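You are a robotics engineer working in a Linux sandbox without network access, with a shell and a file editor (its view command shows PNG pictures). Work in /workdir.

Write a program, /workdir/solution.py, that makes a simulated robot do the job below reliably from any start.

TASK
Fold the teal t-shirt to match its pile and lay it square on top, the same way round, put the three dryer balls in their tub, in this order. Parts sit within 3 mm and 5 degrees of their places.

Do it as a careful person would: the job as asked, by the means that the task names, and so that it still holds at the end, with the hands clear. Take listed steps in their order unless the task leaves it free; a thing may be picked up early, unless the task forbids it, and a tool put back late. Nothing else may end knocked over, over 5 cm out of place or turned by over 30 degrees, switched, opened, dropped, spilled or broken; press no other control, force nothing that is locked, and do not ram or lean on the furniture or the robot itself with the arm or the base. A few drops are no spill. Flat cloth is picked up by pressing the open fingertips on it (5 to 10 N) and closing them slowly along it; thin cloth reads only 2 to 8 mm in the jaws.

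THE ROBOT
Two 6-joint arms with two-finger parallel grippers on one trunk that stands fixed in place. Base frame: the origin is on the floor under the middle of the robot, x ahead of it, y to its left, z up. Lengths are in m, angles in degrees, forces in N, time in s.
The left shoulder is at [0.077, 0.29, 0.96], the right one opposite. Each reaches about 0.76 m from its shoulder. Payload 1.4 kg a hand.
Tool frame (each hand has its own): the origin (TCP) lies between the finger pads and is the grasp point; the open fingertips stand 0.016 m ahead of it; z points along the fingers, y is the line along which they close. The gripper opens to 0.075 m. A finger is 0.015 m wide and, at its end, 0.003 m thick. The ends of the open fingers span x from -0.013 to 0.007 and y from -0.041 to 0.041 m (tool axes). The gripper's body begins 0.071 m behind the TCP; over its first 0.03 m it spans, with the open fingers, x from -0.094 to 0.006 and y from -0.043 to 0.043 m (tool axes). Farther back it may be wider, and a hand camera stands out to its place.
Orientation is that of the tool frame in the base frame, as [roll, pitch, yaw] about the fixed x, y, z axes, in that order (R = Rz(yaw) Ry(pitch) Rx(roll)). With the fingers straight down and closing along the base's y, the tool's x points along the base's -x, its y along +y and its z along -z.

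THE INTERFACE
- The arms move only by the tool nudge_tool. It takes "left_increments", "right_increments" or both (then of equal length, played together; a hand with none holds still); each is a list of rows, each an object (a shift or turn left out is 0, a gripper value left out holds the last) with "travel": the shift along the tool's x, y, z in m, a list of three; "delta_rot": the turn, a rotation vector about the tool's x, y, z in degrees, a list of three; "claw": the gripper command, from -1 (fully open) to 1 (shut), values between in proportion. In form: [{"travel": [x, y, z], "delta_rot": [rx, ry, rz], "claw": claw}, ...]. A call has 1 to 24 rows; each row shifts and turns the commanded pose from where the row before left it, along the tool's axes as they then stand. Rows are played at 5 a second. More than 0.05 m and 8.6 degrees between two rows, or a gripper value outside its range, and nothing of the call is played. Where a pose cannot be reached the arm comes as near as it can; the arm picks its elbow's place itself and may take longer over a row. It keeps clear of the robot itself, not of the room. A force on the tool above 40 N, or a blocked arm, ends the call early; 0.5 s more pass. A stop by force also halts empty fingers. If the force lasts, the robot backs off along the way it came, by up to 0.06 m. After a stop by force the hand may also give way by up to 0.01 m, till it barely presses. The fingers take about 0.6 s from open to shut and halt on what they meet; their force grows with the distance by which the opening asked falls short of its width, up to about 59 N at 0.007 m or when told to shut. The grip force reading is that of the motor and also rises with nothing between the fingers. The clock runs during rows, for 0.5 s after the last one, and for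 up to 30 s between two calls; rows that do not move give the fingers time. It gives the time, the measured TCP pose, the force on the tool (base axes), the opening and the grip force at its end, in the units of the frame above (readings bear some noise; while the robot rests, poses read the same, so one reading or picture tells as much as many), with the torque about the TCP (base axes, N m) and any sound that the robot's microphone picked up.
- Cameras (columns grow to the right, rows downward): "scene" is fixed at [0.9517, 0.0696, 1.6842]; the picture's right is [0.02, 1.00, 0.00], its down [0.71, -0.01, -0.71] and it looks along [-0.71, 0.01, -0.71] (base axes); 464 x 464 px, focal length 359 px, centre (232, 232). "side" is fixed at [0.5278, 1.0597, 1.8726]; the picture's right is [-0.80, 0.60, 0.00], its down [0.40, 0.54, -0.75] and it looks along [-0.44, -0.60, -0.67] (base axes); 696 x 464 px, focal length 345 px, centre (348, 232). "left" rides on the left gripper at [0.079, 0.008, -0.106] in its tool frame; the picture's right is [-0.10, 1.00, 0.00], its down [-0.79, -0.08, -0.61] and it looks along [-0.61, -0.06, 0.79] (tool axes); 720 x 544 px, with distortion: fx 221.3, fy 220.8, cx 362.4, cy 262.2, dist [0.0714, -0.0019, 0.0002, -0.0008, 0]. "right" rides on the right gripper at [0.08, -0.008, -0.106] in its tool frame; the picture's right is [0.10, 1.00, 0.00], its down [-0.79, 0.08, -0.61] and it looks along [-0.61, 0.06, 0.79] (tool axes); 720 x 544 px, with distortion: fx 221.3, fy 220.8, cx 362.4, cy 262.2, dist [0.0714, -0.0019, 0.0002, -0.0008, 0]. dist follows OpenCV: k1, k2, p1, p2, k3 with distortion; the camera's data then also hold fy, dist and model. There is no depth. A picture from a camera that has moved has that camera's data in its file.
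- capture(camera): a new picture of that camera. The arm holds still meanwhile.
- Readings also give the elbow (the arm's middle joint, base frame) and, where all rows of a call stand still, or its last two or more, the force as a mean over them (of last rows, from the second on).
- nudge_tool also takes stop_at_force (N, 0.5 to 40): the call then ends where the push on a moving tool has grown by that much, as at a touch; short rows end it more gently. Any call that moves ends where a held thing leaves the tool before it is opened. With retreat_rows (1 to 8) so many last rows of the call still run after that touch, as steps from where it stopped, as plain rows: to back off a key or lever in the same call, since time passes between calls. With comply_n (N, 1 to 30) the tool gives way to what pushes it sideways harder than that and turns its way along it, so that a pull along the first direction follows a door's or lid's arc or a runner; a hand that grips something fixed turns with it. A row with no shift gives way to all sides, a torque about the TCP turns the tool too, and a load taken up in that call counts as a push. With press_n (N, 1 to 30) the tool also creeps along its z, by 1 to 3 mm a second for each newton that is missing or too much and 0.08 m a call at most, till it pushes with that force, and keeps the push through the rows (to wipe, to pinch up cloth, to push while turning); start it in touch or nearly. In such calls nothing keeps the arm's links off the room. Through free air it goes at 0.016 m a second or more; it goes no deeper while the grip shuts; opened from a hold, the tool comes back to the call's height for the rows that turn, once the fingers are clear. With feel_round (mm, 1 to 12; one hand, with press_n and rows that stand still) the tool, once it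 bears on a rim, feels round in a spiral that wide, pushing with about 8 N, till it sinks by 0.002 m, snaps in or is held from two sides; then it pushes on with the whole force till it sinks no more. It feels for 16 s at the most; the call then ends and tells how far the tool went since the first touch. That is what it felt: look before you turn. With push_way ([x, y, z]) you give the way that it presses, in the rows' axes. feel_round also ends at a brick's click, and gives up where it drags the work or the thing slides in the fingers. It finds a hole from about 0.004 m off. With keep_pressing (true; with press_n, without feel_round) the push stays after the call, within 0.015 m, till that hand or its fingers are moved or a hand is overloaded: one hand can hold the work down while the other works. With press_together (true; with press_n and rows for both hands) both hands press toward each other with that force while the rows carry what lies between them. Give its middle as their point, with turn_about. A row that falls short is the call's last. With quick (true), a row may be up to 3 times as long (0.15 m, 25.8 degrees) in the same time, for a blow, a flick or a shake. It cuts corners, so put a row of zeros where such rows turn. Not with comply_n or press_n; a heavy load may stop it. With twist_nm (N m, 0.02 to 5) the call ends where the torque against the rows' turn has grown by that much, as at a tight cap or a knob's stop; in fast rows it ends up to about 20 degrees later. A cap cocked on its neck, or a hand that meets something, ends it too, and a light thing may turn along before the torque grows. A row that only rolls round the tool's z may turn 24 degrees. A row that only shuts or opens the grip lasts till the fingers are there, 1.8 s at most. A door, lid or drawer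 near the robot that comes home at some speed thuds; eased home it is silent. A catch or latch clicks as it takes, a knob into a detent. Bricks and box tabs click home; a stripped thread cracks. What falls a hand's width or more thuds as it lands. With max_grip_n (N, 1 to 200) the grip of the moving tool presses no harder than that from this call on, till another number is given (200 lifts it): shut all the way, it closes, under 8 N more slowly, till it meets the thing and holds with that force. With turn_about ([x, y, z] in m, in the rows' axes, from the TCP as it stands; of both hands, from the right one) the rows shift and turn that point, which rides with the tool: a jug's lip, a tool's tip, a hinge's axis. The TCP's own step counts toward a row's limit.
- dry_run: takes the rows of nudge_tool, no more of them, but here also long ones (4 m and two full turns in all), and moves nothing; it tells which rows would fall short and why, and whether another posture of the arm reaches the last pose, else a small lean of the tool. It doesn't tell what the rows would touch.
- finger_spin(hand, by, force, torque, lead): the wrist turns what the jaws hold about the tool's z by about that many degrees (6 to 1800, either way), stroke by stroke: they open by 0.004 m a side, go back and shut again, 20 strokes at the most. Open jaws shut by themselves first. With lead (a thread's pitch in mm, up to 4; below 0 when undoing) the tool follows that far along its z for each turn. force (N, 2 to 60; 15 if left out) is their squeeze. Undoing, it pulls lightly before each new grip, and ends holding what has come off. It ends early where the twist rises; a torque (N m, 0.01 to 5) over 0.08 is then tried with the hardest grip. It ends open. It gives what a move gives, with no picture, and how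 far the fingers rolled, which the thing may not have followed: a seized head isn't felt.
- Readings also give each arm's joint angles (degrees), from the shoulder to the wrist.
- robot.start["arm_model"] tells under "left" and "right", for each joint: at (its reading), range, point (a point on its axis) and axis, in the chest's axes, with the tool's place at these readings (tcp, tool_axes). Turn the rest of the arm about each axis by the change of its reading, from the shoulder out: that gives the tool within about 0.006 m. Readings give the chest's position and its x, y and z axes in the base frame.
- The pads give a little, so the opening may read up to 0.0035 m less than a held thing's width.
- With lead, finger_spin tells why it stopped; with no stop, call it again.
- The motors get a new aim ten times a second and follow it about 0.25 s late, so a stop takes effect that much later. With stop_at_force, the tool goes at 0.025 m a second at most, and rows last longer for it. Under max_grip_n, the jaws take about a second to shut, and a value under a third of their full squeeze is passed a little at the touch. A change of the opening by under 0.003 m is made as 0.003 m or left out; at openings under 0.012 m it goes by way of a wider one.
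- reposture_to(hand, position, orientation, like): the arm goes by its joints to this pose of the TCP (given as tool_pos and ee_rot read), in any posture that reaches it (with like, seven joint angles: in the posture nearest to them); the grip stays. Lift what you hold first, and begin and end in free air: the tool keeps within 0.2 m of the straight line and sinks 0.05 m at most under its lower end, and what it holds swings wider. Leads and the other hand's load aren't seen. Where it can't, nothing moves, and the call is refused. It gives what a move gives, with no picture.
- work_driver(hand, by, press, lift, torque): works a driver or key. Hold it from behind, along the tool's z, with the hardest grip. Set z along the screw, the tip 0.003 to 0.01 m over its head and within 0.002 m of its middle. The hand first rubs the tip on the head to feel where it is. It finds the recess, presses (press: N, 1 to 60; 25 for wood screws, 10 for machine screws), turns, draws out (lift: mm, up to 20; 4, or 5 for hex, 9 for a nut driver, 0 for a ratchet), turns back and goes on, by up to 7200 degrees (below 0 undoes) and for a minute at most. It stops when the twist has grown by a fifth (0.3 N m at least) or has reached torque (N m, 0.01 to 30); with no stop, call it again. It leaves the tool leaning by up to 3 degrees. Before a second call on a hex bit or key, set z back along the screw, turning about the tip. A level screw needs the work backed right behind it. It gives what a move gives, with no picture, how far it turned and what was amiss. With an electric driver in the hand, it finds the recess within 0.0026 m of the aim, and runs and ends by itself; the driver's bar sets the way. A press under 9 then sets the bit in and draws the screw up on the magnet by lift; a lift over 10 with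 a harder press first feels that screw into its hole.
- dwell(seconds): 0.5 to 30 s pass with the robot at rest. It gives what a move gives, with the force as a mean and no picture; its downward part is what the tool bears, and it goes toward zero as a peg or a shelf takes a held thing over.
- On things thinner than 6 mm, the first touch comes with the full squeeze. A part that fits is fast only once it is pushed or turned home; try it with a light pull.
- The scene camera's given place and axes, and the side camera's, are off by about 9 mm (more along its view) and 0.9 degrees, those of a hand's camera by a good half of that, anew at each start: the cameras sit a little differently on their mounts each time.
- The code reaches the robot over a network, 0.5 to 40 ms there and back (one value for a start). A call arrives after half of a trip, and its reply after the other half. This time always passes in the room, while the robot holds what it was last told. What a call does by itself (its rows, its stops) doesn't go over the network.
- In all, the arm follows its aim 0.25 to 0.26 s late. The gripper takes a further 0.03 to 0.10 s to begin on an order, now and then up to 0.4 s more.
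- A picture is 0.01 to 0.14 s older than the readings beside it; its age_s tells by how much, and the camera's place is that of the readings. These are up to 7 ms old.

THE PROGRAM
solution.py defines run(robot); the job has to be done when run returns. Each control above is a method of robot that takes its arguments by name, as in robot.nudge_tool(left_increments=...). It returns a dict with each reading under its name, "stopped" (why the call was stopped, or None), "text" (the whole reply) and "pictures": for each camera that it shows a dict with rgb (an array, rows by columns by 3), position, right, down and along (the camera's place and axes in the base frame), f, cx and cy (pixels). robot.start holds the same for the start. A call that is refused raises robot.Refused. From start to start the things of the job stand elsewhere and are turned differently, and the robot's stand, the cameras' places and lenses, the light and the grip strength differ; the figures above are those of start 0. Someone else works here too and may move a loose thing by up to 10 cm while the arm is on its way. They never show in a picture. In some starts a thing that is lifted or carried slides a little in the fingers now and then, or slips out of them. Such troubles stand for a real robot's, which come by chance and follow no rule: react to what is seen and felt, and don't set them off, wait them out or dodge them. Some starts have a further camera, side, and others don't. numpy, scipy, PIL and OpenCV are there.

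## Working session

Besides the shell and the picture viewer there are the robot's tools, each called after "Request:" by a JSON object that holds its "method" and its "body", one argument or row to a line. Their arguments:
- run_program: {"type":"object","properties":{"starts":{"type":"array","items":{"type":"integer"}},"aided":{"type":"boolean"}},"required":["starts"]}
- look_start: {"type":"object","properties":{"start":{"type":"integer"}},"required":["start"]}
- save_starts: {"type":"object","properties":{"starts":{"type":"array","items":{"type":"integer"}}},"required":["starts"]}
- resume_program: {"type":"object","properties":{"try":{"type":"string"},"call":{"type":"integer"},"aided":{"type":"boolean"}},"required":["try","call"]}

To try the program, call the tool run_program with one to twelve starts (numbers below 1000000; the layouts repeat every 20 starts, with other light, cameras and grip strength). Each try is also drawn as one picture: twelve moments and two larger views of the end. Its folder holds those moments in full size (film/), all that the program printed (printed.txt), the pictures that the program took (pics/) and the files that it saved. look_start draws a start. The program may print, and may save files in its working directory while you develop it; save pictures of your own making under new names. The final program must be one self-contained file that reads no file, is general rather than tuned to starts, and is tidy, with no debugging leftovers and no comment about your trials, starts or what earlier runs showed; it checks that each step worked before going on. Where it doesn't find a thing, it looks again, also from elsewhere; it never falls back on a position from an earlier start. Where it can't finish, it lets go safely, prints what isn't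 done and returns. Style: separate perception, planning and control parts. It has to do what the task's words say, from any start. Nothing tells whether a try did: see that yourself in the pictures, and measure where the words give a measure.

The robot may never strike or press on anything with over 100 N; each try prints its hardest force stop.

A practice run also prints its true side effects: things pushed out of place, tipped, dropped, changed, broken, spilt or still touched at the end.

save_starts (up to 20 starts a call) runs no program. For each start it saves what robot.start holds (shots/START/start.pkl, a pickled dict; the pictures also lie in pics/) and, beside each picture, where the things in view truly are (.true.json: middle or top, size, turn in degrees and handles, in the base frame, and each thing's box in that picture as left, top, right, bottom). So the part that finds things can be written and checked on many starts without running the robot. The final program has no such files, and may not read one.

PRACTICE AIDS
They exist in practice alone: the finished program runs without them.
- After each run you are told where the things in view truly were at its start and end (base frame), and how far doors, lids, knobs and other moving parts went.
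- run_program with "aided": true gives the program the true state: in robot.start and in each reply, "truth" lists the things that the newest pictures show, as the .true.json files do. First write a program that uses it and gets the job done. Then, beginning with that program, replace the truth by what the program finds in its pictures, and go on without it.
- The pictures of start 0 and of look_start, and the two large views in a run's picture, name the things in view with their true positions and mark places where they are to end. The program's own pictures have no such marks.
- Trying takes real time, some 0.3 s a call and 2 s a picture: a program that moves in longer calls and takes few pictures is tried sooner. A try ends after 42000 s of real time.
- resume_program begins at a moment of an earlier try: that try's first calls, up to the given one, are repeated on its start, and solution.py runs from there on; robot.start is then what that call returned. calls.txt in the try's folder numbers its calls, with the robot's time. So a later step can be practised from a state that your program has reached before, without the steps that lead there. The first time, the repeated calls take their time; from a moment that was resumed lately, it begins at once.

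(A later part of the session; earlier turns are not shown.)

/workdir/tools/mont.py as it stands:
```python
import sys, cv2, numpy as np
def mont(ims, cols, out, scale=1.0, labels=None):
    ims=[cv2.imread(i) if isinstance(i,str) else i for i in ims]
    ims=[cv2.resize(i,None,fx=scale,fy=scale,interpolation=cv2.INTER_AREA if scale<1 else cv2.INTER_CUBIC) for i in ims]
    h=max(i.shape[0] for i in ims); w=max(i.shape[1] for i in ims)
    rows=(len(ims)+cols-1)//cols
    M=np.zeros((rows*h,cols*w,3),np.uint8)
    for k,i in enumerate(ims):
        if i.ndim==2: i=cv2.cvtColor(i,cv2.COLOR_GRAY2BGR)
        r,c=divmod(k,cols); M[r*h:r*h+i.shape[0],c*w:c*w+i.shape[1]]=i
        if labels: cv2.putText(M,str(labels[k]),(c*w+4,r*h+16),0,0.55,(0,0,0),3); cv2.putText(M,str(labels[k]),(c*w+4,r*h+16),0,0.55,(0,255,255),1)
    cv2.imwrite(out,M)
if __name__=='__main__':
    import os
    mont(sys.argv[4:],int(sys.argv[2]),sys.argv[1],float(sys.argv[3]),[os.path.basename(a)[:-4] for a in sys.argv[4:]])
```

```bash
cd /workdir; cat exp/c1.py exp/v1.py tools/harness.py tools/build.py tools/mockrun.py tools/tops.py tools/pinches.py tools/cache.sh
```

```text
_run=run
VARIANTS=globals().get('VARIANTS',lambda n:{})
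def rnd(x):
    if isinstance(x,dict): return {k:rnd(v) for k,v in x.items()}
    if isinstance(x,Box): return 'Box(%s hd %.1f L %.3f W %.3f)'%(rnd(x.middle),heading_of(x.way),x.length,x.width)
    if isinstance(x,Spread): return 'Spread(ov %.3f dbl %d o %s hd %.0f shr %.2f)'%(x.overlap,x.doubled,rnd(x.origin),x.heading,x.shrink)
    if isinstance(x,(list,tuple)): return [rnd(v) for v in x]
    if isinstance(x,(np.ndarray,float,np.floating)): return np.round(np.asarray(x,float),3).tolist()
    return x
def run(robot):
    global print; import builtins; print=builtins.print
    bot=Logged(robot,globals().get('MINUTES',100)); G=globals(); saved=[]; say=print
    def patch(owner,name,new):
        d=owner if isinstance(owner,dict) else None; old=d[name] if d is not None else getattr(owner,name); saved.append((owner,name,old))
        d.__setitem__(name,new) if d is not None else setattr(owner,name,new); return old
    def shirt():
        t=bot.thing('teal t-shirt') if bot.truth else None
        return t and ((np.array(t[0]['own_corners']+[t[0]['neck']])*1000).round().astype(int).tolist(),t[0].get('top_z'))
    def spy(owner,name,before=None,after=None):
        def new(*a,**k):
            if before: before(*a)
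            r=old(*a,**k)
            if after: after(r,*a)
            return r
        new.__name__=name; old=patch(owner,name,new)
    def shots(*a):
        for c in ('scene','side'):
            if c in bot.start['pictures']: bot.capture(camera=c)
    V=VARIANTS(bot.number); bot.note('variant',V)
    for k,v in V.items(): patch(G,k,v)
    print=lambda *a:bot.note('PRINT',*a); jobs=[]
    for n in ('open_up','fetch','lay_flat','draw_up','measure','fold_sides','fold_across','stack','check_stack'):
        spy(ShirtJob,n,lambda s,n=n:(jobs.append(s),bot.note('==',n,'min %.0f'%((time.time()-bot.t0)/60),shirt())))
    spy(Scout,'survey',None,lambda r,s:bot.note(rnd(list(vars(s.table).values())),rnd(s.pile),s.pile.height,rnd(s.tub),bot.truth and bot.thing('folded teal t-shirt')[-1:]))
    spy(Scout,'look_closer',None,lambda r,s,h,p,c:bot.note('  closer',h,rnd(p),(r*1000).round().tolist()))
    spy(Handler,'pinch',None,lambda r,s,*a:bot.note('  held',rnd(r),[(s.arms.opening(h),round(np.degrees(np.arccos(-s.arms.turn(h).apply([0,0,1])[2]))),round(s.arms.heading(h))) for h in r],shirt()))
    spy(Handler,'carry',None,lambda r,s,*a:len(r)>1 and bot.note('  carried',rnd(r[0]),rnd(r[-1]),[s.arms.opening(h) for h in r[0]]))
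    spy(Handler,'hang',None,lambda r,s,*a:(shots(),bot.note('  hung',rnd(r),shirt())))
    spy(Handler,'let_go',None,lambda r,s:bot.note('  let go',shirt()))
    spy(ShirtJob,'follow_body',None,lambda r,s:bot.note('  body',rnd(s.body),r and rnd(box_along(r.places,s.body.way,0))))
    spy(G,'find_spread',None,lambda r,c,*a:bot.note('  spread',rnd(r),'print %.1f'%(c.printed.sum()*0.04)))
    spy(G,'find_hem',None,lambda r,v,s,e:(shots(),bot.note('  hem',rnd(r),r and rnd(s.place(r,0)),shirt())))
    spy(G,'end_grips',lambda c,b,*a:bot.note('  box',rnd(b),'match %.2f'%c.match(b)))
    spy(Scout,'look_at_pile',None,lambda r,s:(shots(),bot.note('  pile',rnd(r))))
    spy(BallJob,'run',lambda s:(shots(),bot.note('== balls',bot.truth and bot.thing('teal t-shirt'))),lambda r,s:bot.note('missing',r))
    spy(BallJob,'look',None,lambda r,s:bot.note('  balls',rnd(r),rnd(s.scout.tub),bot.truth and [t['centre'] for t in bot.thing('dryer ball')]))
    try:
        try: _run(bot)
        except Late:
            bot.note('LATE'); say('late'); j=jobs[-1]; j.arms.reading=bot.dwell(seconds=0.5); j.arms.aim_where_they_are(HANDS); j.handler.put_down(); BallJob(j.arms,j.scout).run()
    except BaseException: bot.note(traceback.format_exc()); say('failed')
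    finally:
        print=say
        for owner,name,old in saved[::-1]: owner.__setitem__(name,old) if isinstance(owner,dict) else setattr(owner,name,old)
    print('min %.0f'%((time.time()-bot.t0)/60))
MINUTES=100
def VARIANTS(n):
    H=[Flap(1,0.02,0.12,False),Flap(-1,0.02,0.12,False)]; S=[Flap(1,0.24,0.46,True),Flap(-1,0.24,0.46,True)]; W=[Flap(1,0.1,0.26,True),Flap(-1,0.1,0.26,True)]
    return dict(SLEEVE_GRIP=(0.2,0.22,0.245)[n%3],FLAPS=(H+S+W,S+H+W)[n%2],HEM_PULL=(0.27,0.3)[n//2%2],FOLD_TRIES=(1,2)[n//4%2])
import os, sys, time, pickle, traceback
class Late(BaseException): pass
class Logged:
    "records every call in log.pkl"
    def __init__(s,robot,minutes=None):
        s.robot=robot; s.start=robot.start; s.Refused=robot.Refused; s.n=0; s.t0=time.time(); s.minutes=minutes
        s.truth=robot.start.get('truth'); s.now=robot.start.get('t',0); s.f=open('log.pkl','wb'); s.txt=open('notes.txt','w')
        tag=os.path.basename(os.getcwd()); s.number=int(tag.split('start')[1].split('_')[0]) if 'start' in tag else 0
        s.dump({'name':'start',**{a:b for a,b in robot.start.items() if a!='pictures'}})
    def dump(s,e): pickle.dump(e,s.f); s.f.flush()
    def note(s,*a): s.txt.write(' '.join(map(str,(f'{s.n} t={s.now:.0f}',*a)))+'\n'); s.txt.flush()
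    def thing(s,name): return [t for t in s.truth if t['name']==name]
    def __getattr__(s,name):
        def call(**k):
            if s.minutes and time.time()-s.t0>60*s.minutes: s.minutes=None; raise Late()
            t=time.time(); r=getattr(s.robot,name)(**k); s.n+=1
            e={a:b for a,b in r.items() if a!='pictures'}; f=sys._getframe(1); st=[]
            while f and len(st)<8: st.append(f.f_code.co_name); f=f.f_back
            e.update(name=name,args=k,real=time.time()-t,n=s.n,stack=st[::-1])
            if name=='capture': e['cam']={a:b for a,b in r['pictures'][k['camera']].items() if a!='rgb'}
            if r.get('truth'): s.truth=r['truth']
            s.now=r.get('t',s.now); s.dump(e); return r
        return call
"""build.py [exp file]: src/*.py (+ dev harness + experiment) -> solution.py"""
import sys,glob
t=''.join(open(f).read() for f in sorted(glob.glob('/workdir/src/*.py')))
if len(sys.argv)>1:
    t+='\n\n'+open('/workdir/tools/harness.py').read()
    for f in sys.argv[1:]: t+='\n\n'+open(f).read()
open('/workdir/solution.py','w').write(t); compile(t,'solution.py','exec'); print(len(t.split('\n')),'lines')
"mockrun.py exp|final N [N..]: run on the mock, film in view/m<N>.png"
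import sys,os
exec(open('/workdir/tools/offline.py').read()); exec(open('/workdir/tools/mock.py').read()); exec(open('/workdir/tools/harness.py').read())
find_tilt=lambda v,g,d:Rotation.identity()
if sys.argv[1]!='final': exec(compile(open(f'/workdir/exp/{sys.argv[1]}.py').read(),sys.argv[1],'exec'))
for n in map(int,sys.argv[2:]):
    d=f'/tmp/mock/m_start{n}'; os.makedirs(d,exist_ok=True); os.chdir(d); t=time.time()
    r=MockRobot(n,os.environ.get('STATE','heap'),[float(x) for x in os.environ.get('SLIPS','').split()])
    moves=[]; _m=Arms.move
    def rec(s,paths,*a,**k): moves.append(({h:[(np.array(q[0]).tolist(),q[1].as_quat().tolist()) if isinstance(q,tuple) else q.tolist() for q in p] for h,p in paths.items()},a,k,sys._getframe(2).f_code.co_name)); return _m(s,paths,*a,**k)
    Arms.move=rec; run(r); Arms.move=_m; r.snap('end'); pickle.dump(moves,open('moves.pkl','wb'))
    print(n,'real %.0f sim %.0f awake %.0f'%(time.time()-t,r.t,r.awake),r.warn)
    if os.path.exists('notes.txt'): os.system("grep -A14 -E 'Traceback' notes.txt; grep PRINT notes.txt")
    mont([f for f,_ in r.film],6,f'/workdir/view/m{n}.png',0.45,[l for _,l in r.film])
"tops.py out.png ncols scale [step,step] dir [dir..]: every changed look at the shirt, from above, truth marked"
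import sys
exec(open('/workdir/tools/offline.py').read())
STEPS=('open_up','lay_flat','draw_up','measure','fold_sides','fold_across','stack','check_stack','fetch')
def cached(d):
    c='/tmp/vc/'+d.strip('/').replace('/','_')+'.pkl'; os.makedirs('/tmp/vc',exist_ok=True)
    if not os.path.exists(c): pickle.dump([vars(v) for v in views(d,2)],open(c,'wb'))
    V=[]
    for s in pickle.load(open(c,'rb')): v=View.__new__(View); vars(v).update(s); V.append(v)
    return V
def shirt_truth(v):
    t=[x for x in (v.truth or []) if x['name']=='teal t-shirt']; return np.array(t[0]['own_corners']+[t[0]['neck']]) if t else None
def looks(d,hand='left'):
    V=cached(d); out=[]; last=None
    W=[v for v in V if 'find' in v.stack and v.hand==hand]; i=0
    while i+1<len(W):
        a,b=W[i],W[i+1]
        if b.n-a.n>3: i+=1; continue
        i+=2; P=shirt_truth(b)
        if P is not None and last is not None and abs(P-last).max()<0.004: continue
        last=P; out.append((a,b,P))
    return out
def top(vs,P,g,h=0.744):
    im=show(from_above(vs,g,h)[0])
    if P is not None:
        for p,s in zip(P,'HHSSN'):
            r,c=np.array(g.shape)-1-g.cell(p); cv2.circle(im,(int(c),int(r)),2,(0,0,255),-1); cv2.putText(im,s,(int(c)+3,int(r)-3),0,0.4,(0,0,255),1)
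    return im
if __name__=='__main__':
    g=Grid((0.14,-0.12),(0.78,0.62),0.002); ims=[]; L=[]; A=sys.argv[4:]; want=None
    if not os.path.isdir(A[0]): want=A.pop(0).split(',')
    for d in A:
        for a,b,P in looks(d)[1:]:
            st=[s for s in a.stack if s in STEPS][-1:] or ['?']
            if want and st[0] not in want: continue
            ims.append(top([a,b],P,g)); L.append(f"{d.split('start')[1]} n{a.n} {st[0]}")
    mont(ims,int(sys.argv[2]),sys.argv[1],float(sys.argv[3]),L)
import sys
exec(open('/workdir/tools/offline.py').read())
def pinches(d):
    L=load(d); out=[]; prev=None; hover=None
    for i,e in enumerate(L):
        if e['name']=='nudge_tool' and 'pinch' in e['stack'] and e['stack'][-3]=='grip':
            P=[x for x in L[:i] if x['name']=='nudge_tool'][-1]; Hh=[x for x in L[:i] if x['name']=='dwell'][-1]
            for h in HANDS:
                if h+'_increments' not in e['args']: continue
                R=Rotation.from_euler('xyz',P[h+'_ee_rot'],degrees=True); tip=np.array(P[h+'_tool_pos'])+fingertip_offset(R.as_matrix())
                R2=Rotation.from_euler('xyz',e[h+'_ee_rot'],degrees=True); tip2=np.array(e[h+'_tool_pos'])+fingertip_offset(R2.as_matrix())
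                M=R.as_matrix(); step=[s for s in e['stack'] if s in ('open_up','lay_flat','draw_up','fold_sides','fold_across','stack','fetch')]
                out.append(dict(n=e['n'],h=h,step=step[-1] if step else '?',tip=tip,tip2=tip2,lean=np.degrees(np.arccos(-M[2,2])),slant=np.degrees(np.arcsin(M[2,1])),xz=np.degrees(np.arcsin(M[2,0])),w=e[h+'_gripper_width'],fz=P[h+'_force'][2]-Hh[h+'_force'][2],fz2=e[h+'_force'][2]-Hh[h+'_force'][2]))
    return out
if __name__=='__main__':
    lim=float(sys.argv[1])
    for d in sys.argv[2:]:
        for p in pinches(d):
            if p['w']<lim: print(d.split('start')[1],p['n'],p['step'],p['h'],p['tip'],((p['tip2']-p['tip'])*1000).round(),'lean %.0f slant %.0f xz %.0f w %.1f fz %.0f %.0f'%(p['lean'],p['slant'],p['xz'],p['w']*1000,p['fz'],p['fz2']))
ls -d runs/$1_start* | OMP_NUM_THREADS=1 xargs -P2 -I{} python -c "
import sys; __name__='x'; exec(open('/workdir/tools/tops.py').read()); cached('{}')"
```

```bash
cd /workdir; cat tools/offline.py; cat tools/mock.py; ls runs | tr '\n' ' '; ls view | wc -l
```

```text
"offline access to logged runs, with the current src"
import sys,glob,pickle,os,time; sys.path.insert(0,'/workdir/tools')
exec(compile(''.join(open(f).read() for f in sorted(glob.glob('/workdir/src/*.py'))),'src','exec'))
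from mont import mont
np.set_printoptions(precision=3,suppress=True,linewidth=200)
def load(d):
    L=[]; f=open(d+'/log.pkl','rb')
    while True:
        try: L.append(pickle.load(f))
        except Exception: return L
def raw_views(d,hand=None):
    out=[]; last=None; F=iter(sorted([f for f in glob.glob(d+'/pics/*.png') if '/000_' not in f],key=lambda f:int(os.path.basename(f).split('_')[0])))
    for e in load(d):
        if e['name']=='capture': f=next(F)
        if 'left_tool_pos' in e: last=e
        if e['name']=='capture' and e['args']['camera'] in HANDS and hand in(None,e['args']['camera']):
            h=e['args']['camera']; pic=dict(e['cam'],rgb=cv2.imread(f)[:,:,::-1])
            v=View(pic,np.array(last[h+'_tool_pos']),Rotation.from_euler('xyz',last[h+'_ee_rot'],degrees=True),last[h+'_gripper_width']); v.hand=h; v.n=e['n']; v.stack=e['stack']; v.truth=e.get('truth'); out.append(v)
    return out
def views(d,ncal=4):
    eyes=Eyes(None,None); V=raw_views(d)
    for h in HANDS:
        W=[v for v in V if v.hand==h]; eyes.calibrate(h,W[:ncal])
        for v in W[ncal:]:
            v.correct(eyes.mount_error[h],find_tilt(v,Rotation.from_rotvec(eyes.arm_swing(h,v).apply(eyes.usual_tilt[h])),4.0))
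    return V
def show(rgb): return np.ascontiguousarray(rgb[::-1,::-1,::-1] if rgb.ndim==3 else (rgb[::-1,::-1]*255).astype(np.uint8))

def views005(st):
    d=f'/workdir/runs/005_start{st}/'; eyes=Eyes(None,None); V=[]
    for e in pickle.load(open(d+'log.pkl','rb')):
        if e['name']=='capture' and e['args']['camera'] in HANDS:
            h=e['args']['camera']; r=e['read']; v=View(dict(e['cam'],rgb=cv2.imread(d+e['file'])[:,:,::-1]),np.array(r[h+'_tool_pos']),Rotation.from_euler('xyz',r[h+'_ee_rot'],degrees=True),r[h+'_gripper_width']); v.hand=h; v.note=e['note']; V.append(v)
    for h in HANDS:
        W=[v for v in V if v.hand==h]; eyes.calibrate(h,W[:5])
        for v in W[5:]: v.correct(eyes.mount_error[h],find_tilt(v,Rotation.from_rotvec(eyes.arm_swing(h,v).apply(eyes.usual_tilt[h])),4.0))
    return V
"""Offline stand-in for the robot: kinematics, one-layer cloth, flat renderer. exec after src."""
from scipy.spatial import Delaunay
import scipy.sparse as sp
M_HALF=np.array([(0,0),(0.178,0),(0.171,0.28),(0.211,0.27),(0.266,0.355),(0.149,0.427),(0.06,0.475),(0.035,0.466),(0,0.463)])
M_POLY=np.vstack([M_HALF,(M_HALF[1:-1]*[-1,1])[::-1]])
class MockCloth:
    def __init__(s,rng):
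        pts=[]
        for a,b in zip(M_POLY,np.roll(M_POLY,-1,0)):
            n=max(1,round(np.linalg.norm(b-a)/0.022)); pts+=list(a+(b-a)*np.arange(n)[:,None]/n)
        c=M_POLY.astype(np.float32)
        for j,v in enumerate(np.arange(0.019,0.47,0.019)):
            for u in np.arange(-0.264,0.27,0.022)+0.011*(j%2):
                if cv2.pointPolygonTest(c,(u,v),True)>0.012: pts.append((u,v))
        s.uv=uv=np.array(pts); T=Delaunay(uv).simplices
        e1,e2=uv[T[:,1]]-uv[T[:,0]],uv[T[:,2]]-uv[T[:,0]]; ar=e1[:,0]*e2[:,1]-e1[:,1]*e2[:,0]
        s.T=T=T[np.array([cv2.pointPolygonTest(c,tuple(uv[t].mean(0)),True)>0 for t in T])&(ar>1e-6)]
        E={}
        for t in T:
            for i in range(3): E.setdefault(tuple(sorted((t[i],t[(i+1)%3]))),[]).append(t[(i+2)%3])
        e=np.array(list(E)); n=len(uv); s.n=n
        s.D=sp.csr_matrix((np.r_[np.ones(len(e)),-np.ones(len(e))],(np.r_[0:len(e),0:len(e)],np.r_[e[:,0],e[:,1]])),(len(e),n)); s.Dt=s.D.T.tocsr()
        s.rest=np.linalg.norm(s.D@uv,axis=1); s.k=120.; B=np.zeros((n,n))
        for (a,b),o in E.items():
            if len(o)==2:
                idx=[a,b,*o]; w=np.linalg.svd(np.vstack([uv[idx].T,np.ones(4)*0.02]))[2][-1]; B[np.ix_(idx,idx)]+=np.outer(w,w)
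        s.B=sp.csr_matrix(700*B); s.pins={}
        s.v=np.zeros((n,3)); s.landed=np.zeros(n); s.t=0; s.pile=None; s.quiet=0; s.r=np.zeros((n,3))
        s.corners=[np.linalg.norm(uv-q,axis=1).argmin() for q in ((-0.178,0),(0.178,0),(0.266,0.355),(-0.266,0.355))]; s.neck=np.linalg.norm(uv-(0,0.463),axis=1).argmin()
        m=uv[T].mean(1); s.duck=(np.hypot(m[:,0]/0.045,(m[:,1]-0.26)/0.045)<1)
    def put(s,at_,ang,up):
        q=(s.uv-[0,0.225])*[1 if up else -1,1]; w=way_of(ang); s.x=np.c_[at_+q[:,1:]*w-q[:,:1]*left_of(w),np.full(s.n,0.742)]
    def heap(s,rng,at_):
        R=Rotation.random(random_state=rng.integers(1e6)); w=way_of(rng.uniform(0,360)); q=(s.uv-[0,0.225])@np.c_[w,left_of(w)]
        s.x=np.c_[at_[0]+0.03*np.sin(q[:,0]*25),at_[1]+q[:,0],1.1+q[:,1]]; i=rng.integers(s.n); s.pins={'h':np.array([i])}; p=s.x[i].copy(); top=np.r_[at_,1.35]
        for k in range(400): s.step({'h':p+(top-p)*min(1,k/80)-[0,0,0.55*max(0,k-200)/200]})
        s.pins={}
        for k in range(60): s.step({})
        s.x[:,:2]+=at_-s.x[:,:2].mean(0)
    def factor(s): pass
    def floor(s,x):
        f=np.where((x[:,0]>0.22)&(abs(x[:,1])<0.6)&(x[:,2]>0.715),0.742,0.0)
        if s.pile is not None:
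            l=abs(s.pile.local(x)); f=np.where((l[:,0]<s.pile.length/2+0.005)&(l[:,1]<s.pile.width/2+0.005)&(x[:,2]>0.76),0.783,f)
        return f
    def step(s,targets,dt=0.01):
        s.t+=dt; n=10; h=dt/n; x=s.x; v=s.v; f=s.floor(x); pv={k:(targets[k]-x[i])/dt for k,i in s.pins.items()}
        for it in range(n):
            d=s.D@x; l=np.sqrt((d*d).sum(1))+1e-9; dv=s.D@v; rate=(dv*d).sum(1)/l
            a=-(s.Dt@(d*((3e5*np.clip(l-s.rest,-0.0006,0.01)+60*rate)/l)[:,None]))-s.B@(x+0.004*v)-1.2*v; a[:,2]-=9.81; v+=a*h
            push=np.maximum(np.minimum(f-x[:,2],0)/h-v[:,2],0); v[:,2]+=push; v[:,:2]*=np.maximum(0,1-0.7*push/(np.hypot(v[:,0],v[:,1])+1e-12))[:,None]
            for k,i in s.pins.items(): v[i]=pv[k]
            x+=v*h
        x[:,2]=np.maximum(x[:,2],f); side=(x[:,2]<0.715)&(x[:,0]>0.218); x[side,0]=0.218; v[side,0]=0; s.landed[x[:,2]>f+0.012]=s.t
class MockRobot:
    class Refused(Exception): pass
    def __init__(s,seed,state='heap',slips=()):
        s.rng=rng=np.random.default_rng(seed); s.t=0; s.awake=0; s.cloth=c=MockCloth(rng); s.warn=[]; s.film=[]; s.slips=list(slips); s.calls=0
        s.pile=c.pile=Box(np.array([rng.uniform(0.368,0.427),rng.uniform(-0.388,-0.365)]),way_of(rng.uniform(-7,8)),0.228,0.202,0.781)
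        if state=='heap': c.heap(rng,np.array([0.42,0.21]))
        else: c.put(np.array([0.45,0.19]),180+rng.uniform(-4,4),state=='up')
        s.balls=[np.array(b) for b in ((0.55,-0.11,0.773),(0.535,-0.19,0.773),(0.47,-0.13,0.773))]; s.tub=np.array([0.675,-0.15]); s.held={}
        s.cmd={'left':[np.array([0.306,0.137,0.986]),attitude()],'right':[np.array([0.254,-0.477,0.985]),attitude()]}; s.w={h:0.075 for h in HANDS}; s.claw={h:-1 for h in HANDS}
        s.pos={h:s.cmd[h][0].copy() for h in HANDS}; s.still=9; u,v=np.meshgrid(np.arange(720)+0.5,np.arange(544)+0.5)
        K=np.array([[221.3,0,362.4],[0,220.8,262.2],[0,0,1]]); s.dist=[0.0714,-0.0019,0,0,0]
        s.flat=np.c_[cv2.undistortPoints(np.c_[u.ravel(),v.ravel()].reshape(-1,1,2),K,np.array(s.dist)).reshape(-1,2),np.ones(u.size)].astype(np.float32)
        s.start=s.read(); s.start['pictures']={h:s.render(h) for h in HANDS}
    def say(s,m):
        if m not in [w[1] for w in s.warn[-6:]]: s.warn.append((round(s.t,1),m))
    def truth(s):
        c=s.cloth; return [dict(name='teal t-shirt',own_corners=c.x[c.corners].round(3).tolist(),neck=c.x[c.neck].round(3).tolist(),centre=c.x.mean(0).round(3).tolist(),lies_open=0,top_z=0.75)]+[dict(name='dryer ball',centre=b.tolist()) for b in s.balls]+[dict(name='folded teal t-shirt',centre=[*s.pile.middle,0.771],yaw=heading_of(s.pile.way)-90,size=[0.215,0.244,0.021])]
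    def read(s,stopped=None,text=''):
        r=dict(t=round(s.t,2),stopped=stopped,text=text,pictures={},truth=s.truth())
        for h in HANDS: r.update({h+'_tool_pos':s.pos[h].round(4).tolist(),h+'_ee_rot':s.cmd[h][1].as_euler('xyz',degrees=True).tolist(),h+'_gripper_width':s.w[h],h+'_force':(600*(s.pos[h]-s.cmd[h][0])).tolist(),h+'_finger_force':0,h+'_joint angles':[0]*7})
        return r
    def tip(s,h): return s.pos[h]+fingertip_offset(s.cmd[h][1].as_matrix())
    def settle(s):
        for h in HANDS:
            p,R=s.cmd[h]; s.pos[h]=p.copy(); t=s.tip(h); l=abs(s.pile.local(t)); fl=0.781 if l[0]<0.114 and l[1]<0.101 else 0.741 if t[0]>0.22 else 0
            if fl-t[2]>0.03: s.say(h+' presses hard')
            s.pos[h][2]+=max(0,fl-t[2])
        c=s.cloth
        if len(c.pins)==2:
            g=np.linalg.norm(c.uv[c.pins['left']][:,None]-c.uv[c.pins['right']],axis=-1).min()*1.04; d=s.tip('left')-s.tip('right'); ex=np.linalg.norm(d)-g
            if ex>0: s.pos['left']-=unit(d)*ex/2; s.pos['right']+=unit(d)*ex/2
            if ex>0.05: s.say('overstretched')
        S={h:hand_spheres(s.pos[h],s.cmd[h][1].as_matrix()) for h in HANDS}; r=HAND_SPHERES[:,3]
        if (np.linalg.norm(S['left'][:,None]-S['right'],axis=-1)-r[:,None]-r).min()<0: s.say('hands meet')
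        for h in HANDS:
            l=abs(s.pile.local(S[h])); fl=np.where((l[:,0]<0.13)&(l[:,1]<0.12),0.781,np.where(S[h][:,0]>0.2,0.74,0))
            if (S[h][:,2]-r<fl).any(): s.say(h+' body on table/pile')
            for i,b in enumerate(s.balls):
                if s.held.get(h)!=i and min((np.linalg.norm(S[h]-b,axis=1)-r).min(),np.linalg.norm(s.tip(h)-b)+(1 if s.w[h]>0.055 else 0))<0.025: s.say(h+' hits ball')
            o=OTHER[h]; w=S[o][-1]; el=(SHOULDER[o]+w)/2+[0,0,np.sqrt(max(0.26**2-(distance(w,SHOULDER[o])/2)**2,0))]
            arm=np.vstack([np.linspace(SHOULDER[o],el,6),np.linspace(el,w,6)])
            if (np.linalg.norm(S[h][:,None]-arm,axis=-1)-r[:,None]).min()<0.045: s.say(h+' hand meets other arm')
            if h in s.held: s.balls[s.held[h]]=s.pos[h].copy()
    def run_for(s,secs,before=None):
        s.settle(); c=s.cloth; now={h:s.tip(h) for h in HANDS}; before=before or now; n=round(secs/0.01)
        for i in range(n):
            s.t+=0.01; s.still=0 if c.pins else s.still+0.01
            if s.still<1.0:
                s.awake+=0.01; c.step({h:before[h]+(now[h]-before[h])*(i+1)/n for h in c.pins})
        if c.pins:
            for b in s.balls:
                if np.linalg.norm(c.x-b,axis=1).min()<0.025: s.say('cloth on ball')
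    def jaw(s,h,claw):
        want=(1-claw)/2*0.075; c=s.cloth; old=s.w[h]
        if want>old+0.002:
            if h in c.pins: del c.pins[h]; c.factor()
            if h in s.held: b=s.balls[s.held.pop(h)]; b[2]=0.776
            s.w[h]=want
        elif want<old and h not in c.pins and h not in s.held:
            s.w[h]=want; t=s.tip(h); j=s.cmd[h][1].apply([0,1,0]); d=c.x-t; a=d@j; side=np.linalg.norm((d-a[:,None]*j)[:,:2],axis=1)
            for i,b in enumerate(s.balls):
                if distance(b,s.pos[h])<0.018 and want<0.045: s.held[h]=i; s.w[h]=0.0485
            got=np.flatnonzero((abs(a)<old/2+0.004)&(side<0.0125)&(d[:,2]>-0.005)&(d[:,2]<0.06))
            if want<0.004 and len(got):
                c.pins[h]=got; c.factor(); s.w[h]=0.004; s.drag={**getattr(s,'drag',{}),h:c.x[got].mean(0)}; return True
    def nudge_tool(s,left_increments=None,right_increments=None,quick=False,**o):
        rows={h:r for h,r in zip(HANDS,(left_increments,right_increments)) if r}; n={len(r) for r in rows.values()}; s.calls+=1
        if len(n)!=1 or not 1<=max(n)<=24: raise s.Refused('row count')
        for r in sum(rows.values(),[]):
            if np.linalg.norm(r.get('travel',0))>0.05*(3 if quick else 1) or np.linalg.norm(r.get('delta_rot',0))>8.6*(3 if quick else 1) or abs(r.get('claw',0))>1: raise s.Refused(f'row too long {r}')
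        for i in range(max(n)):
            before={h:s.tip(h) for h in HANDS}; secs=0.2
            for h in rows:
                r=rows[h][i]; p,R=s.cmd[h]; p=p+R.apply(r.get('travel',[0,0,0])); R=R*Rotation.from_rotvec(r.get('delta_rot',[0,0,0]),degrees=True)
                if reach_margin(h,p,R.as_matrix())<-2.5: s.say(f'{h} out of reach {p.round(2)}'); s.run_for(0.5); return s.read(None,'out of reach')
                s.cmd[h]=[p,R]
                if 'claw' in r:
                    if s.jaw(h,r['claw']): before[h]=s.drag[h]
                    if 'travel' not in r: secs=1.8 if r['claw']>0.9 else 0.8
            s.run_for(secs,before)
            if s.slips and s.awake>s.slips[0] and s.cloth.pins and min(s.pos[h][2] for h in s.cloth.pins)>0.8:
                s.slips.pop(0); h=s.rng.choice(list(s.cloth.pins)); del s.cloth.pins[h]; s.cloth.factor(); s.w[h]=0.0; s.say('SLIP '+h)
                s.run_for(0.5); return s.read('the held thing left the tool')
        s.run_for(0.5); return s.read()
    def dry_run(s,left_increments=None,right_increments=None):
        for h,rows in zip(HANDS,(left_increments,right_increments)):
            p,R=s.cmd[h]
            if rows and len(rows)>24: raise s.Refused('rows')
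            for r in rows or []:
                p=p+R.apply(r['travel']); R=R*Rotation.from_rotvec(r['delta_rot'],degrees=True)
                if reach_margin(h,p,R.as_matrix())<-2.5: return dict(stopped=None,text='would fall short')
        return dict(stopped=None,text='every row is in reach')
    def reposture_to(s,hand,position,orientation,like):
        s.say('reposture'); s.cmd[hand]=[np.array(position),Rotation.from_euler('xyz',orientation,degrees=True)]; s.run_for(1); return s.read()
    def dwell(s,seconds): s.run_for(seconds); return s.read()
    def top(s,g,lo=0,hi=9):
        c=s.cloth; im=np.zeros(g.shape+(3,),np.uint8); P=((c.x[:,:2]-g.low)[:,::-1]/g.step*8).astype(np.int32); z=c.x[c.T,2].mean(1)
        e1,e2=c.x[c.T[:,1]]-c.x[c.T[:,0]],c.x[c.T[:,2]]-c.x[c.T[:,0]]; up=e1[:,0]*e2[:,1]-e1[:,1]*e2[:,0]>0
        for i in np.argsort(c.landed[c.T].mean(1)+z*0.01):
            if lo<z[i]<hi: cv2.fillConvexPoly(im,P[c.T[i]],(245,245,245) if up[i] and c.duck[i] else (70,170,160) if up[i] else (50,130,122),shift=3)
        return im
    def layers(s):
        g=WORK_AREA; P=g.points(0)[...,:2]; x,y=P[...,0],P[...,1]; A=np.full(g.shape+(3,),(130,128,128),np.uint8); A[(x>0.22)&(x<0.84)&(abs(y)<0.6)]=(222,182,128)
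        A[(x>0.425)&(x<0.755)&(y>-0.23)&(y<-0.07)]=(200,190,160); A[np.hypot(x-0.71,y+0.4)<0.11]=(170,70,60)
        t=s.top(g,0.6,0.775); A[t.any(-1)]=t[t.any(-1)]
        B=np.zeros_like(A); B[g.paint(s.pile.corners())]=(70,170,160); B[np.linalg.norm(P-s.pile.place(-0.085,0),axis=-1)<0.028]=245
        t=s.top(g,0.775,0.82); B[t.any(-1)]=t[t.any(-1)]; B[(abs(x-s.tub[0])<0.07)&(abs(y-s.tub[1])<0.065)]=(225,225,225)
        return A,B
    def render(s,h):
        p,R=s.pos[h],s.cmd[h][1]; k=1 if h=='left' else -1; pos=p+R.apply([0.079,0.008*k,-0.106]); al=unit([-0.61,-0.06*k,0.79]); ri=unit([-0.1*k,1,0]); ri=unit(ri-al*(ri@al)); ax=R.apply(np.array([ri,np.cross(al,ri),al]))
        rays=s.flat@ax.astype(np.float32); im=np.full((544,720,3),(120,128,150),np.uint8); g=WORK_AREA
        for layer,z in zip(s.layers(),(0.742,0.782)):
            t=np.where(rays[:,2]<-0.02,(z-pos[2])/np.minimum(rays[:,2],-0.02),99); q=((pos[:2]+rays[:,:2]*t[:,None]-g.low)/g.step).reshape(544,720,2).astype(np.float32)
            o=cv2.remap(layer,q[...,1],q[...,0],cv2.INTER_NEAREST); im[o.any(-1)]=o[o.any(-1)]
        un=rays/np.linalg.norm(rays,axis=1,keepdims=True)
        for b in s.balls: d=b-pos; im[((un@d)>np.sqrt(max(d@d-0.0235**2,0))).reshape(544,720)]=(95,55,140)
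        pic=dict(rgb=im,position=pos.tolist(),right=ax[0].tolist(),down=ax[1].tolist(),along=ax[2].tolist(),f=221.3,fy=220.8,cx=362.4,cy=262.2,dist=s.dist,age_s=0.05)
        for tip,side in zip(View(pic,p,R,s.w[h]).fingertips(),(-1,1)): cv2.fillPoly(im,[np.round(tip+np.array([(0,0),(120,120),(120,320),(-10,320)])*(side,1)).astype(np.int32)],(25,25,25))
        pic['rgb']=cv2.GaussianBlur(im,(0,0),0.8); return pic
    def snap(s,label=''):
        A,B=s.layers(); A[B.any(-1)]=B[B.any(-1)]; t=s.top(WORK_AREA,0.82); A[t.any(-1)]=t[t.any(-1)]//2+90
        for h in HANDS: cv2.circle(A,tuple(int(q) for q in WORK_AREA.cell(s.tip(h))[::-1]),5,(255,0,0) if h=='left' else (0,0,255),-1 if s.w[h]<0.02 else 1)
        for b in s.balls: cv2.circle(A,tuple(int(q) for q in WORK_AREA.cell(b)[::-1]),12,(95,55,140),-1)
        if not s.film or np.abs(s.last-s.cloth.x).max()>0.02 or label: s.film.append((np.ascontiguousarray(A[::-1,::-1,::-1][20:,30:-60]),f'{s.t:.0f} {label}')); s.last=s.cloth.x.copy()
    def capture(s,camera):
        s.snap()
        return dict(stopped=None,text='taken',truth=s.truth(),pictures={camera:s.render(camera if camera in HANDS else 'left')})
002_start1 003_start0 005_start0 005_start1 005_start10 005_start13 005_start14 005_start15 005_start17 005_start2 005_start4 005_start5 005_start6 005_start8 006_start0 006_start1 006_start2 006_start3 006_start7 006_start9 007_start11 007_start14 008_start0 008_start1 008_start10 008_start11 008_start2 008_start3 008_start4 008_start5 008_start6 008_start7 008_start8 008_start9 009_start0 009_start1 009_start13 009_start16 009_start2 009_start3 009_start4 009_start5 009_start6 009_start7 009_start8 009_start9 24
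```

View /workdir/start0/pics/000_scene.png

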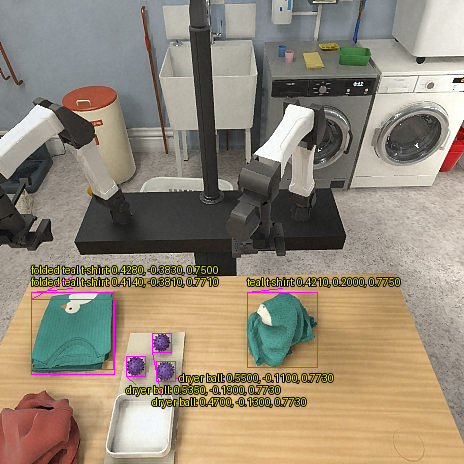

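```bash
cd /workdir; ls /tmp/vc | head -20; time python tools/tops.py view/a.png 5 0.85 lay_flat runs/009_start*
```

```text
runs_009_start0.pkl
runs_009_start1.pkl
runs_009_start13.pkl
runs_009_start16.pkl
runs_009_start2.pkl
runs_009_start3.pkl
runs_009_start4.pkl
runs_009_start5.pkl
runs_009_start6.pkl
runs_009_start7.pkl
runs_009_start8.pkl
runs_009_start9.pkl
real	0m1.362s
user	0m1.205s
sys	0m0.355s
```

View /workdir/view/a.png

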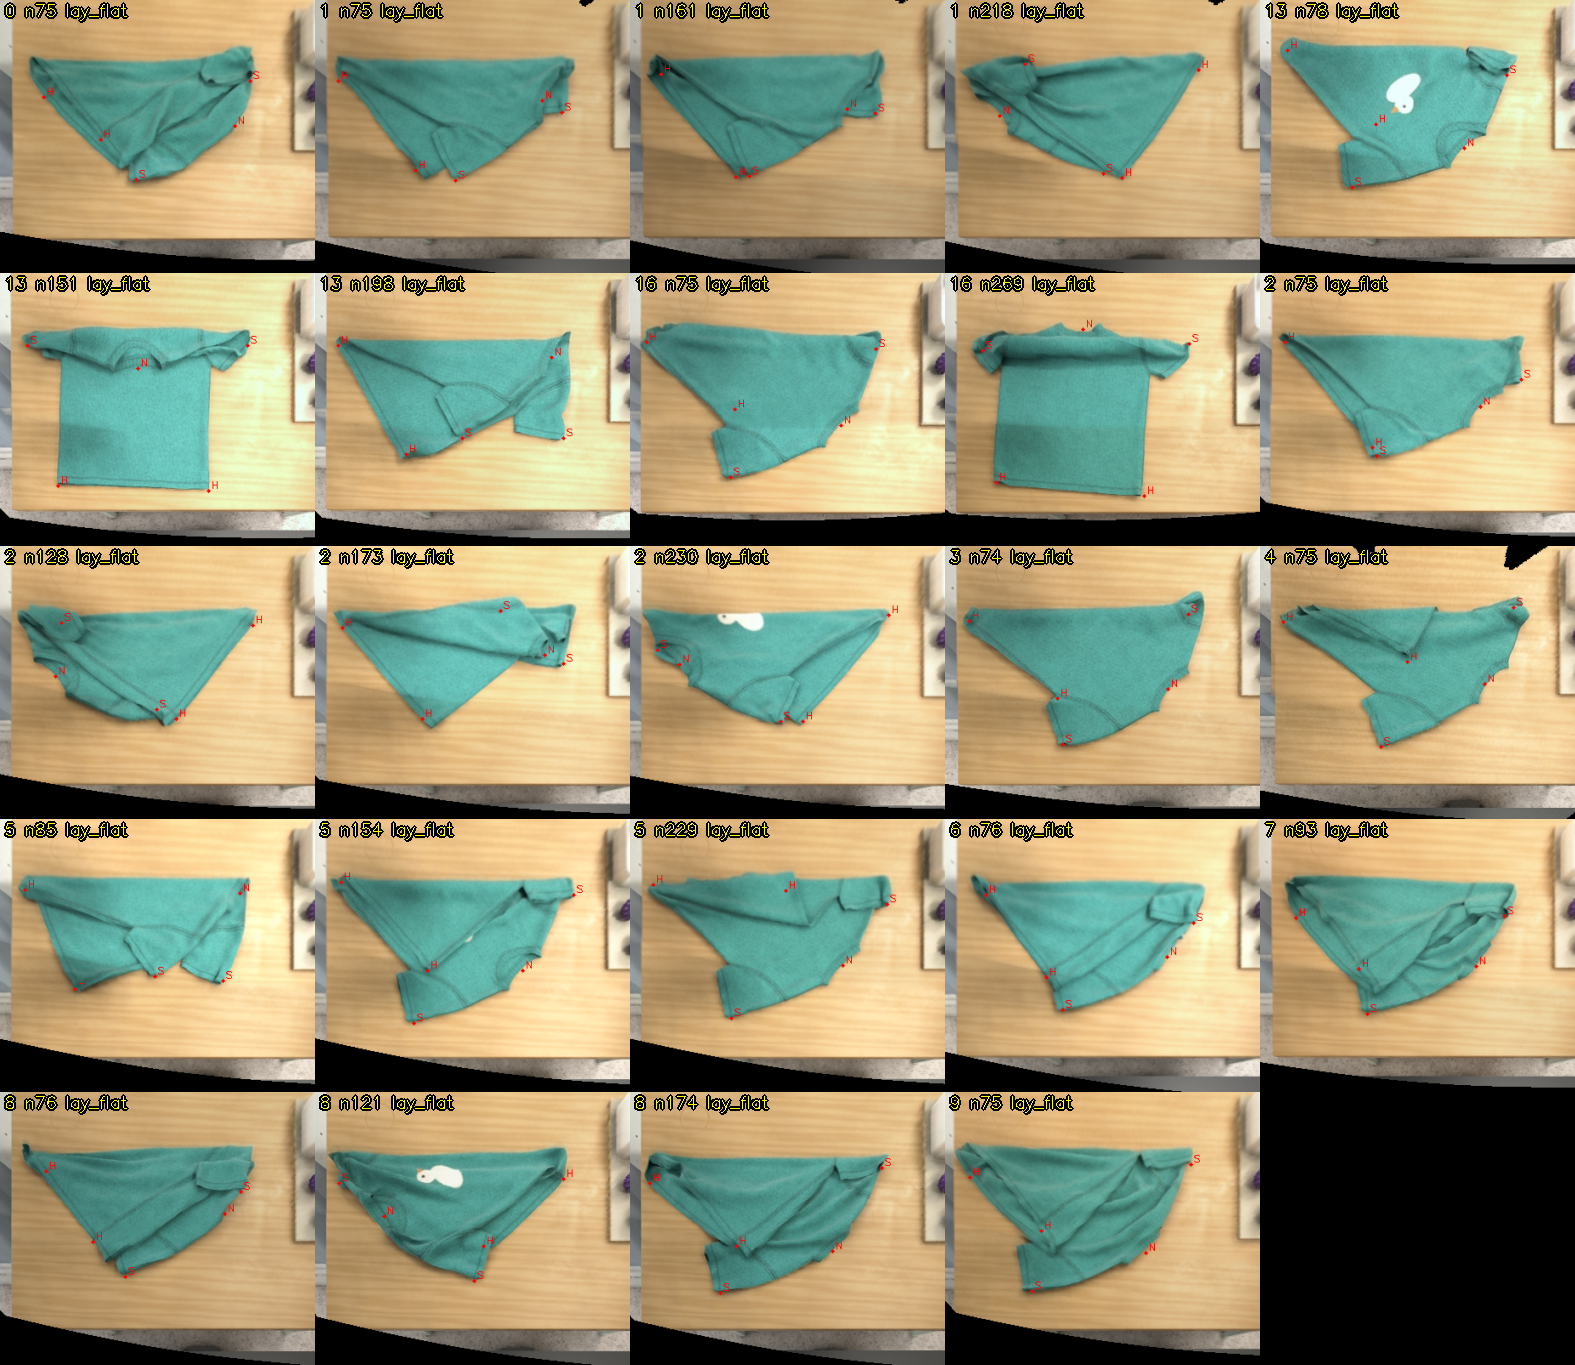

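```bash
cd /workdir; python tools/tops.py view/a.png 7 0.7 measure,fold_sides,fold_across,stack runs/009_start{0,3,4,6,7,5}
```

```text
(no output)
```

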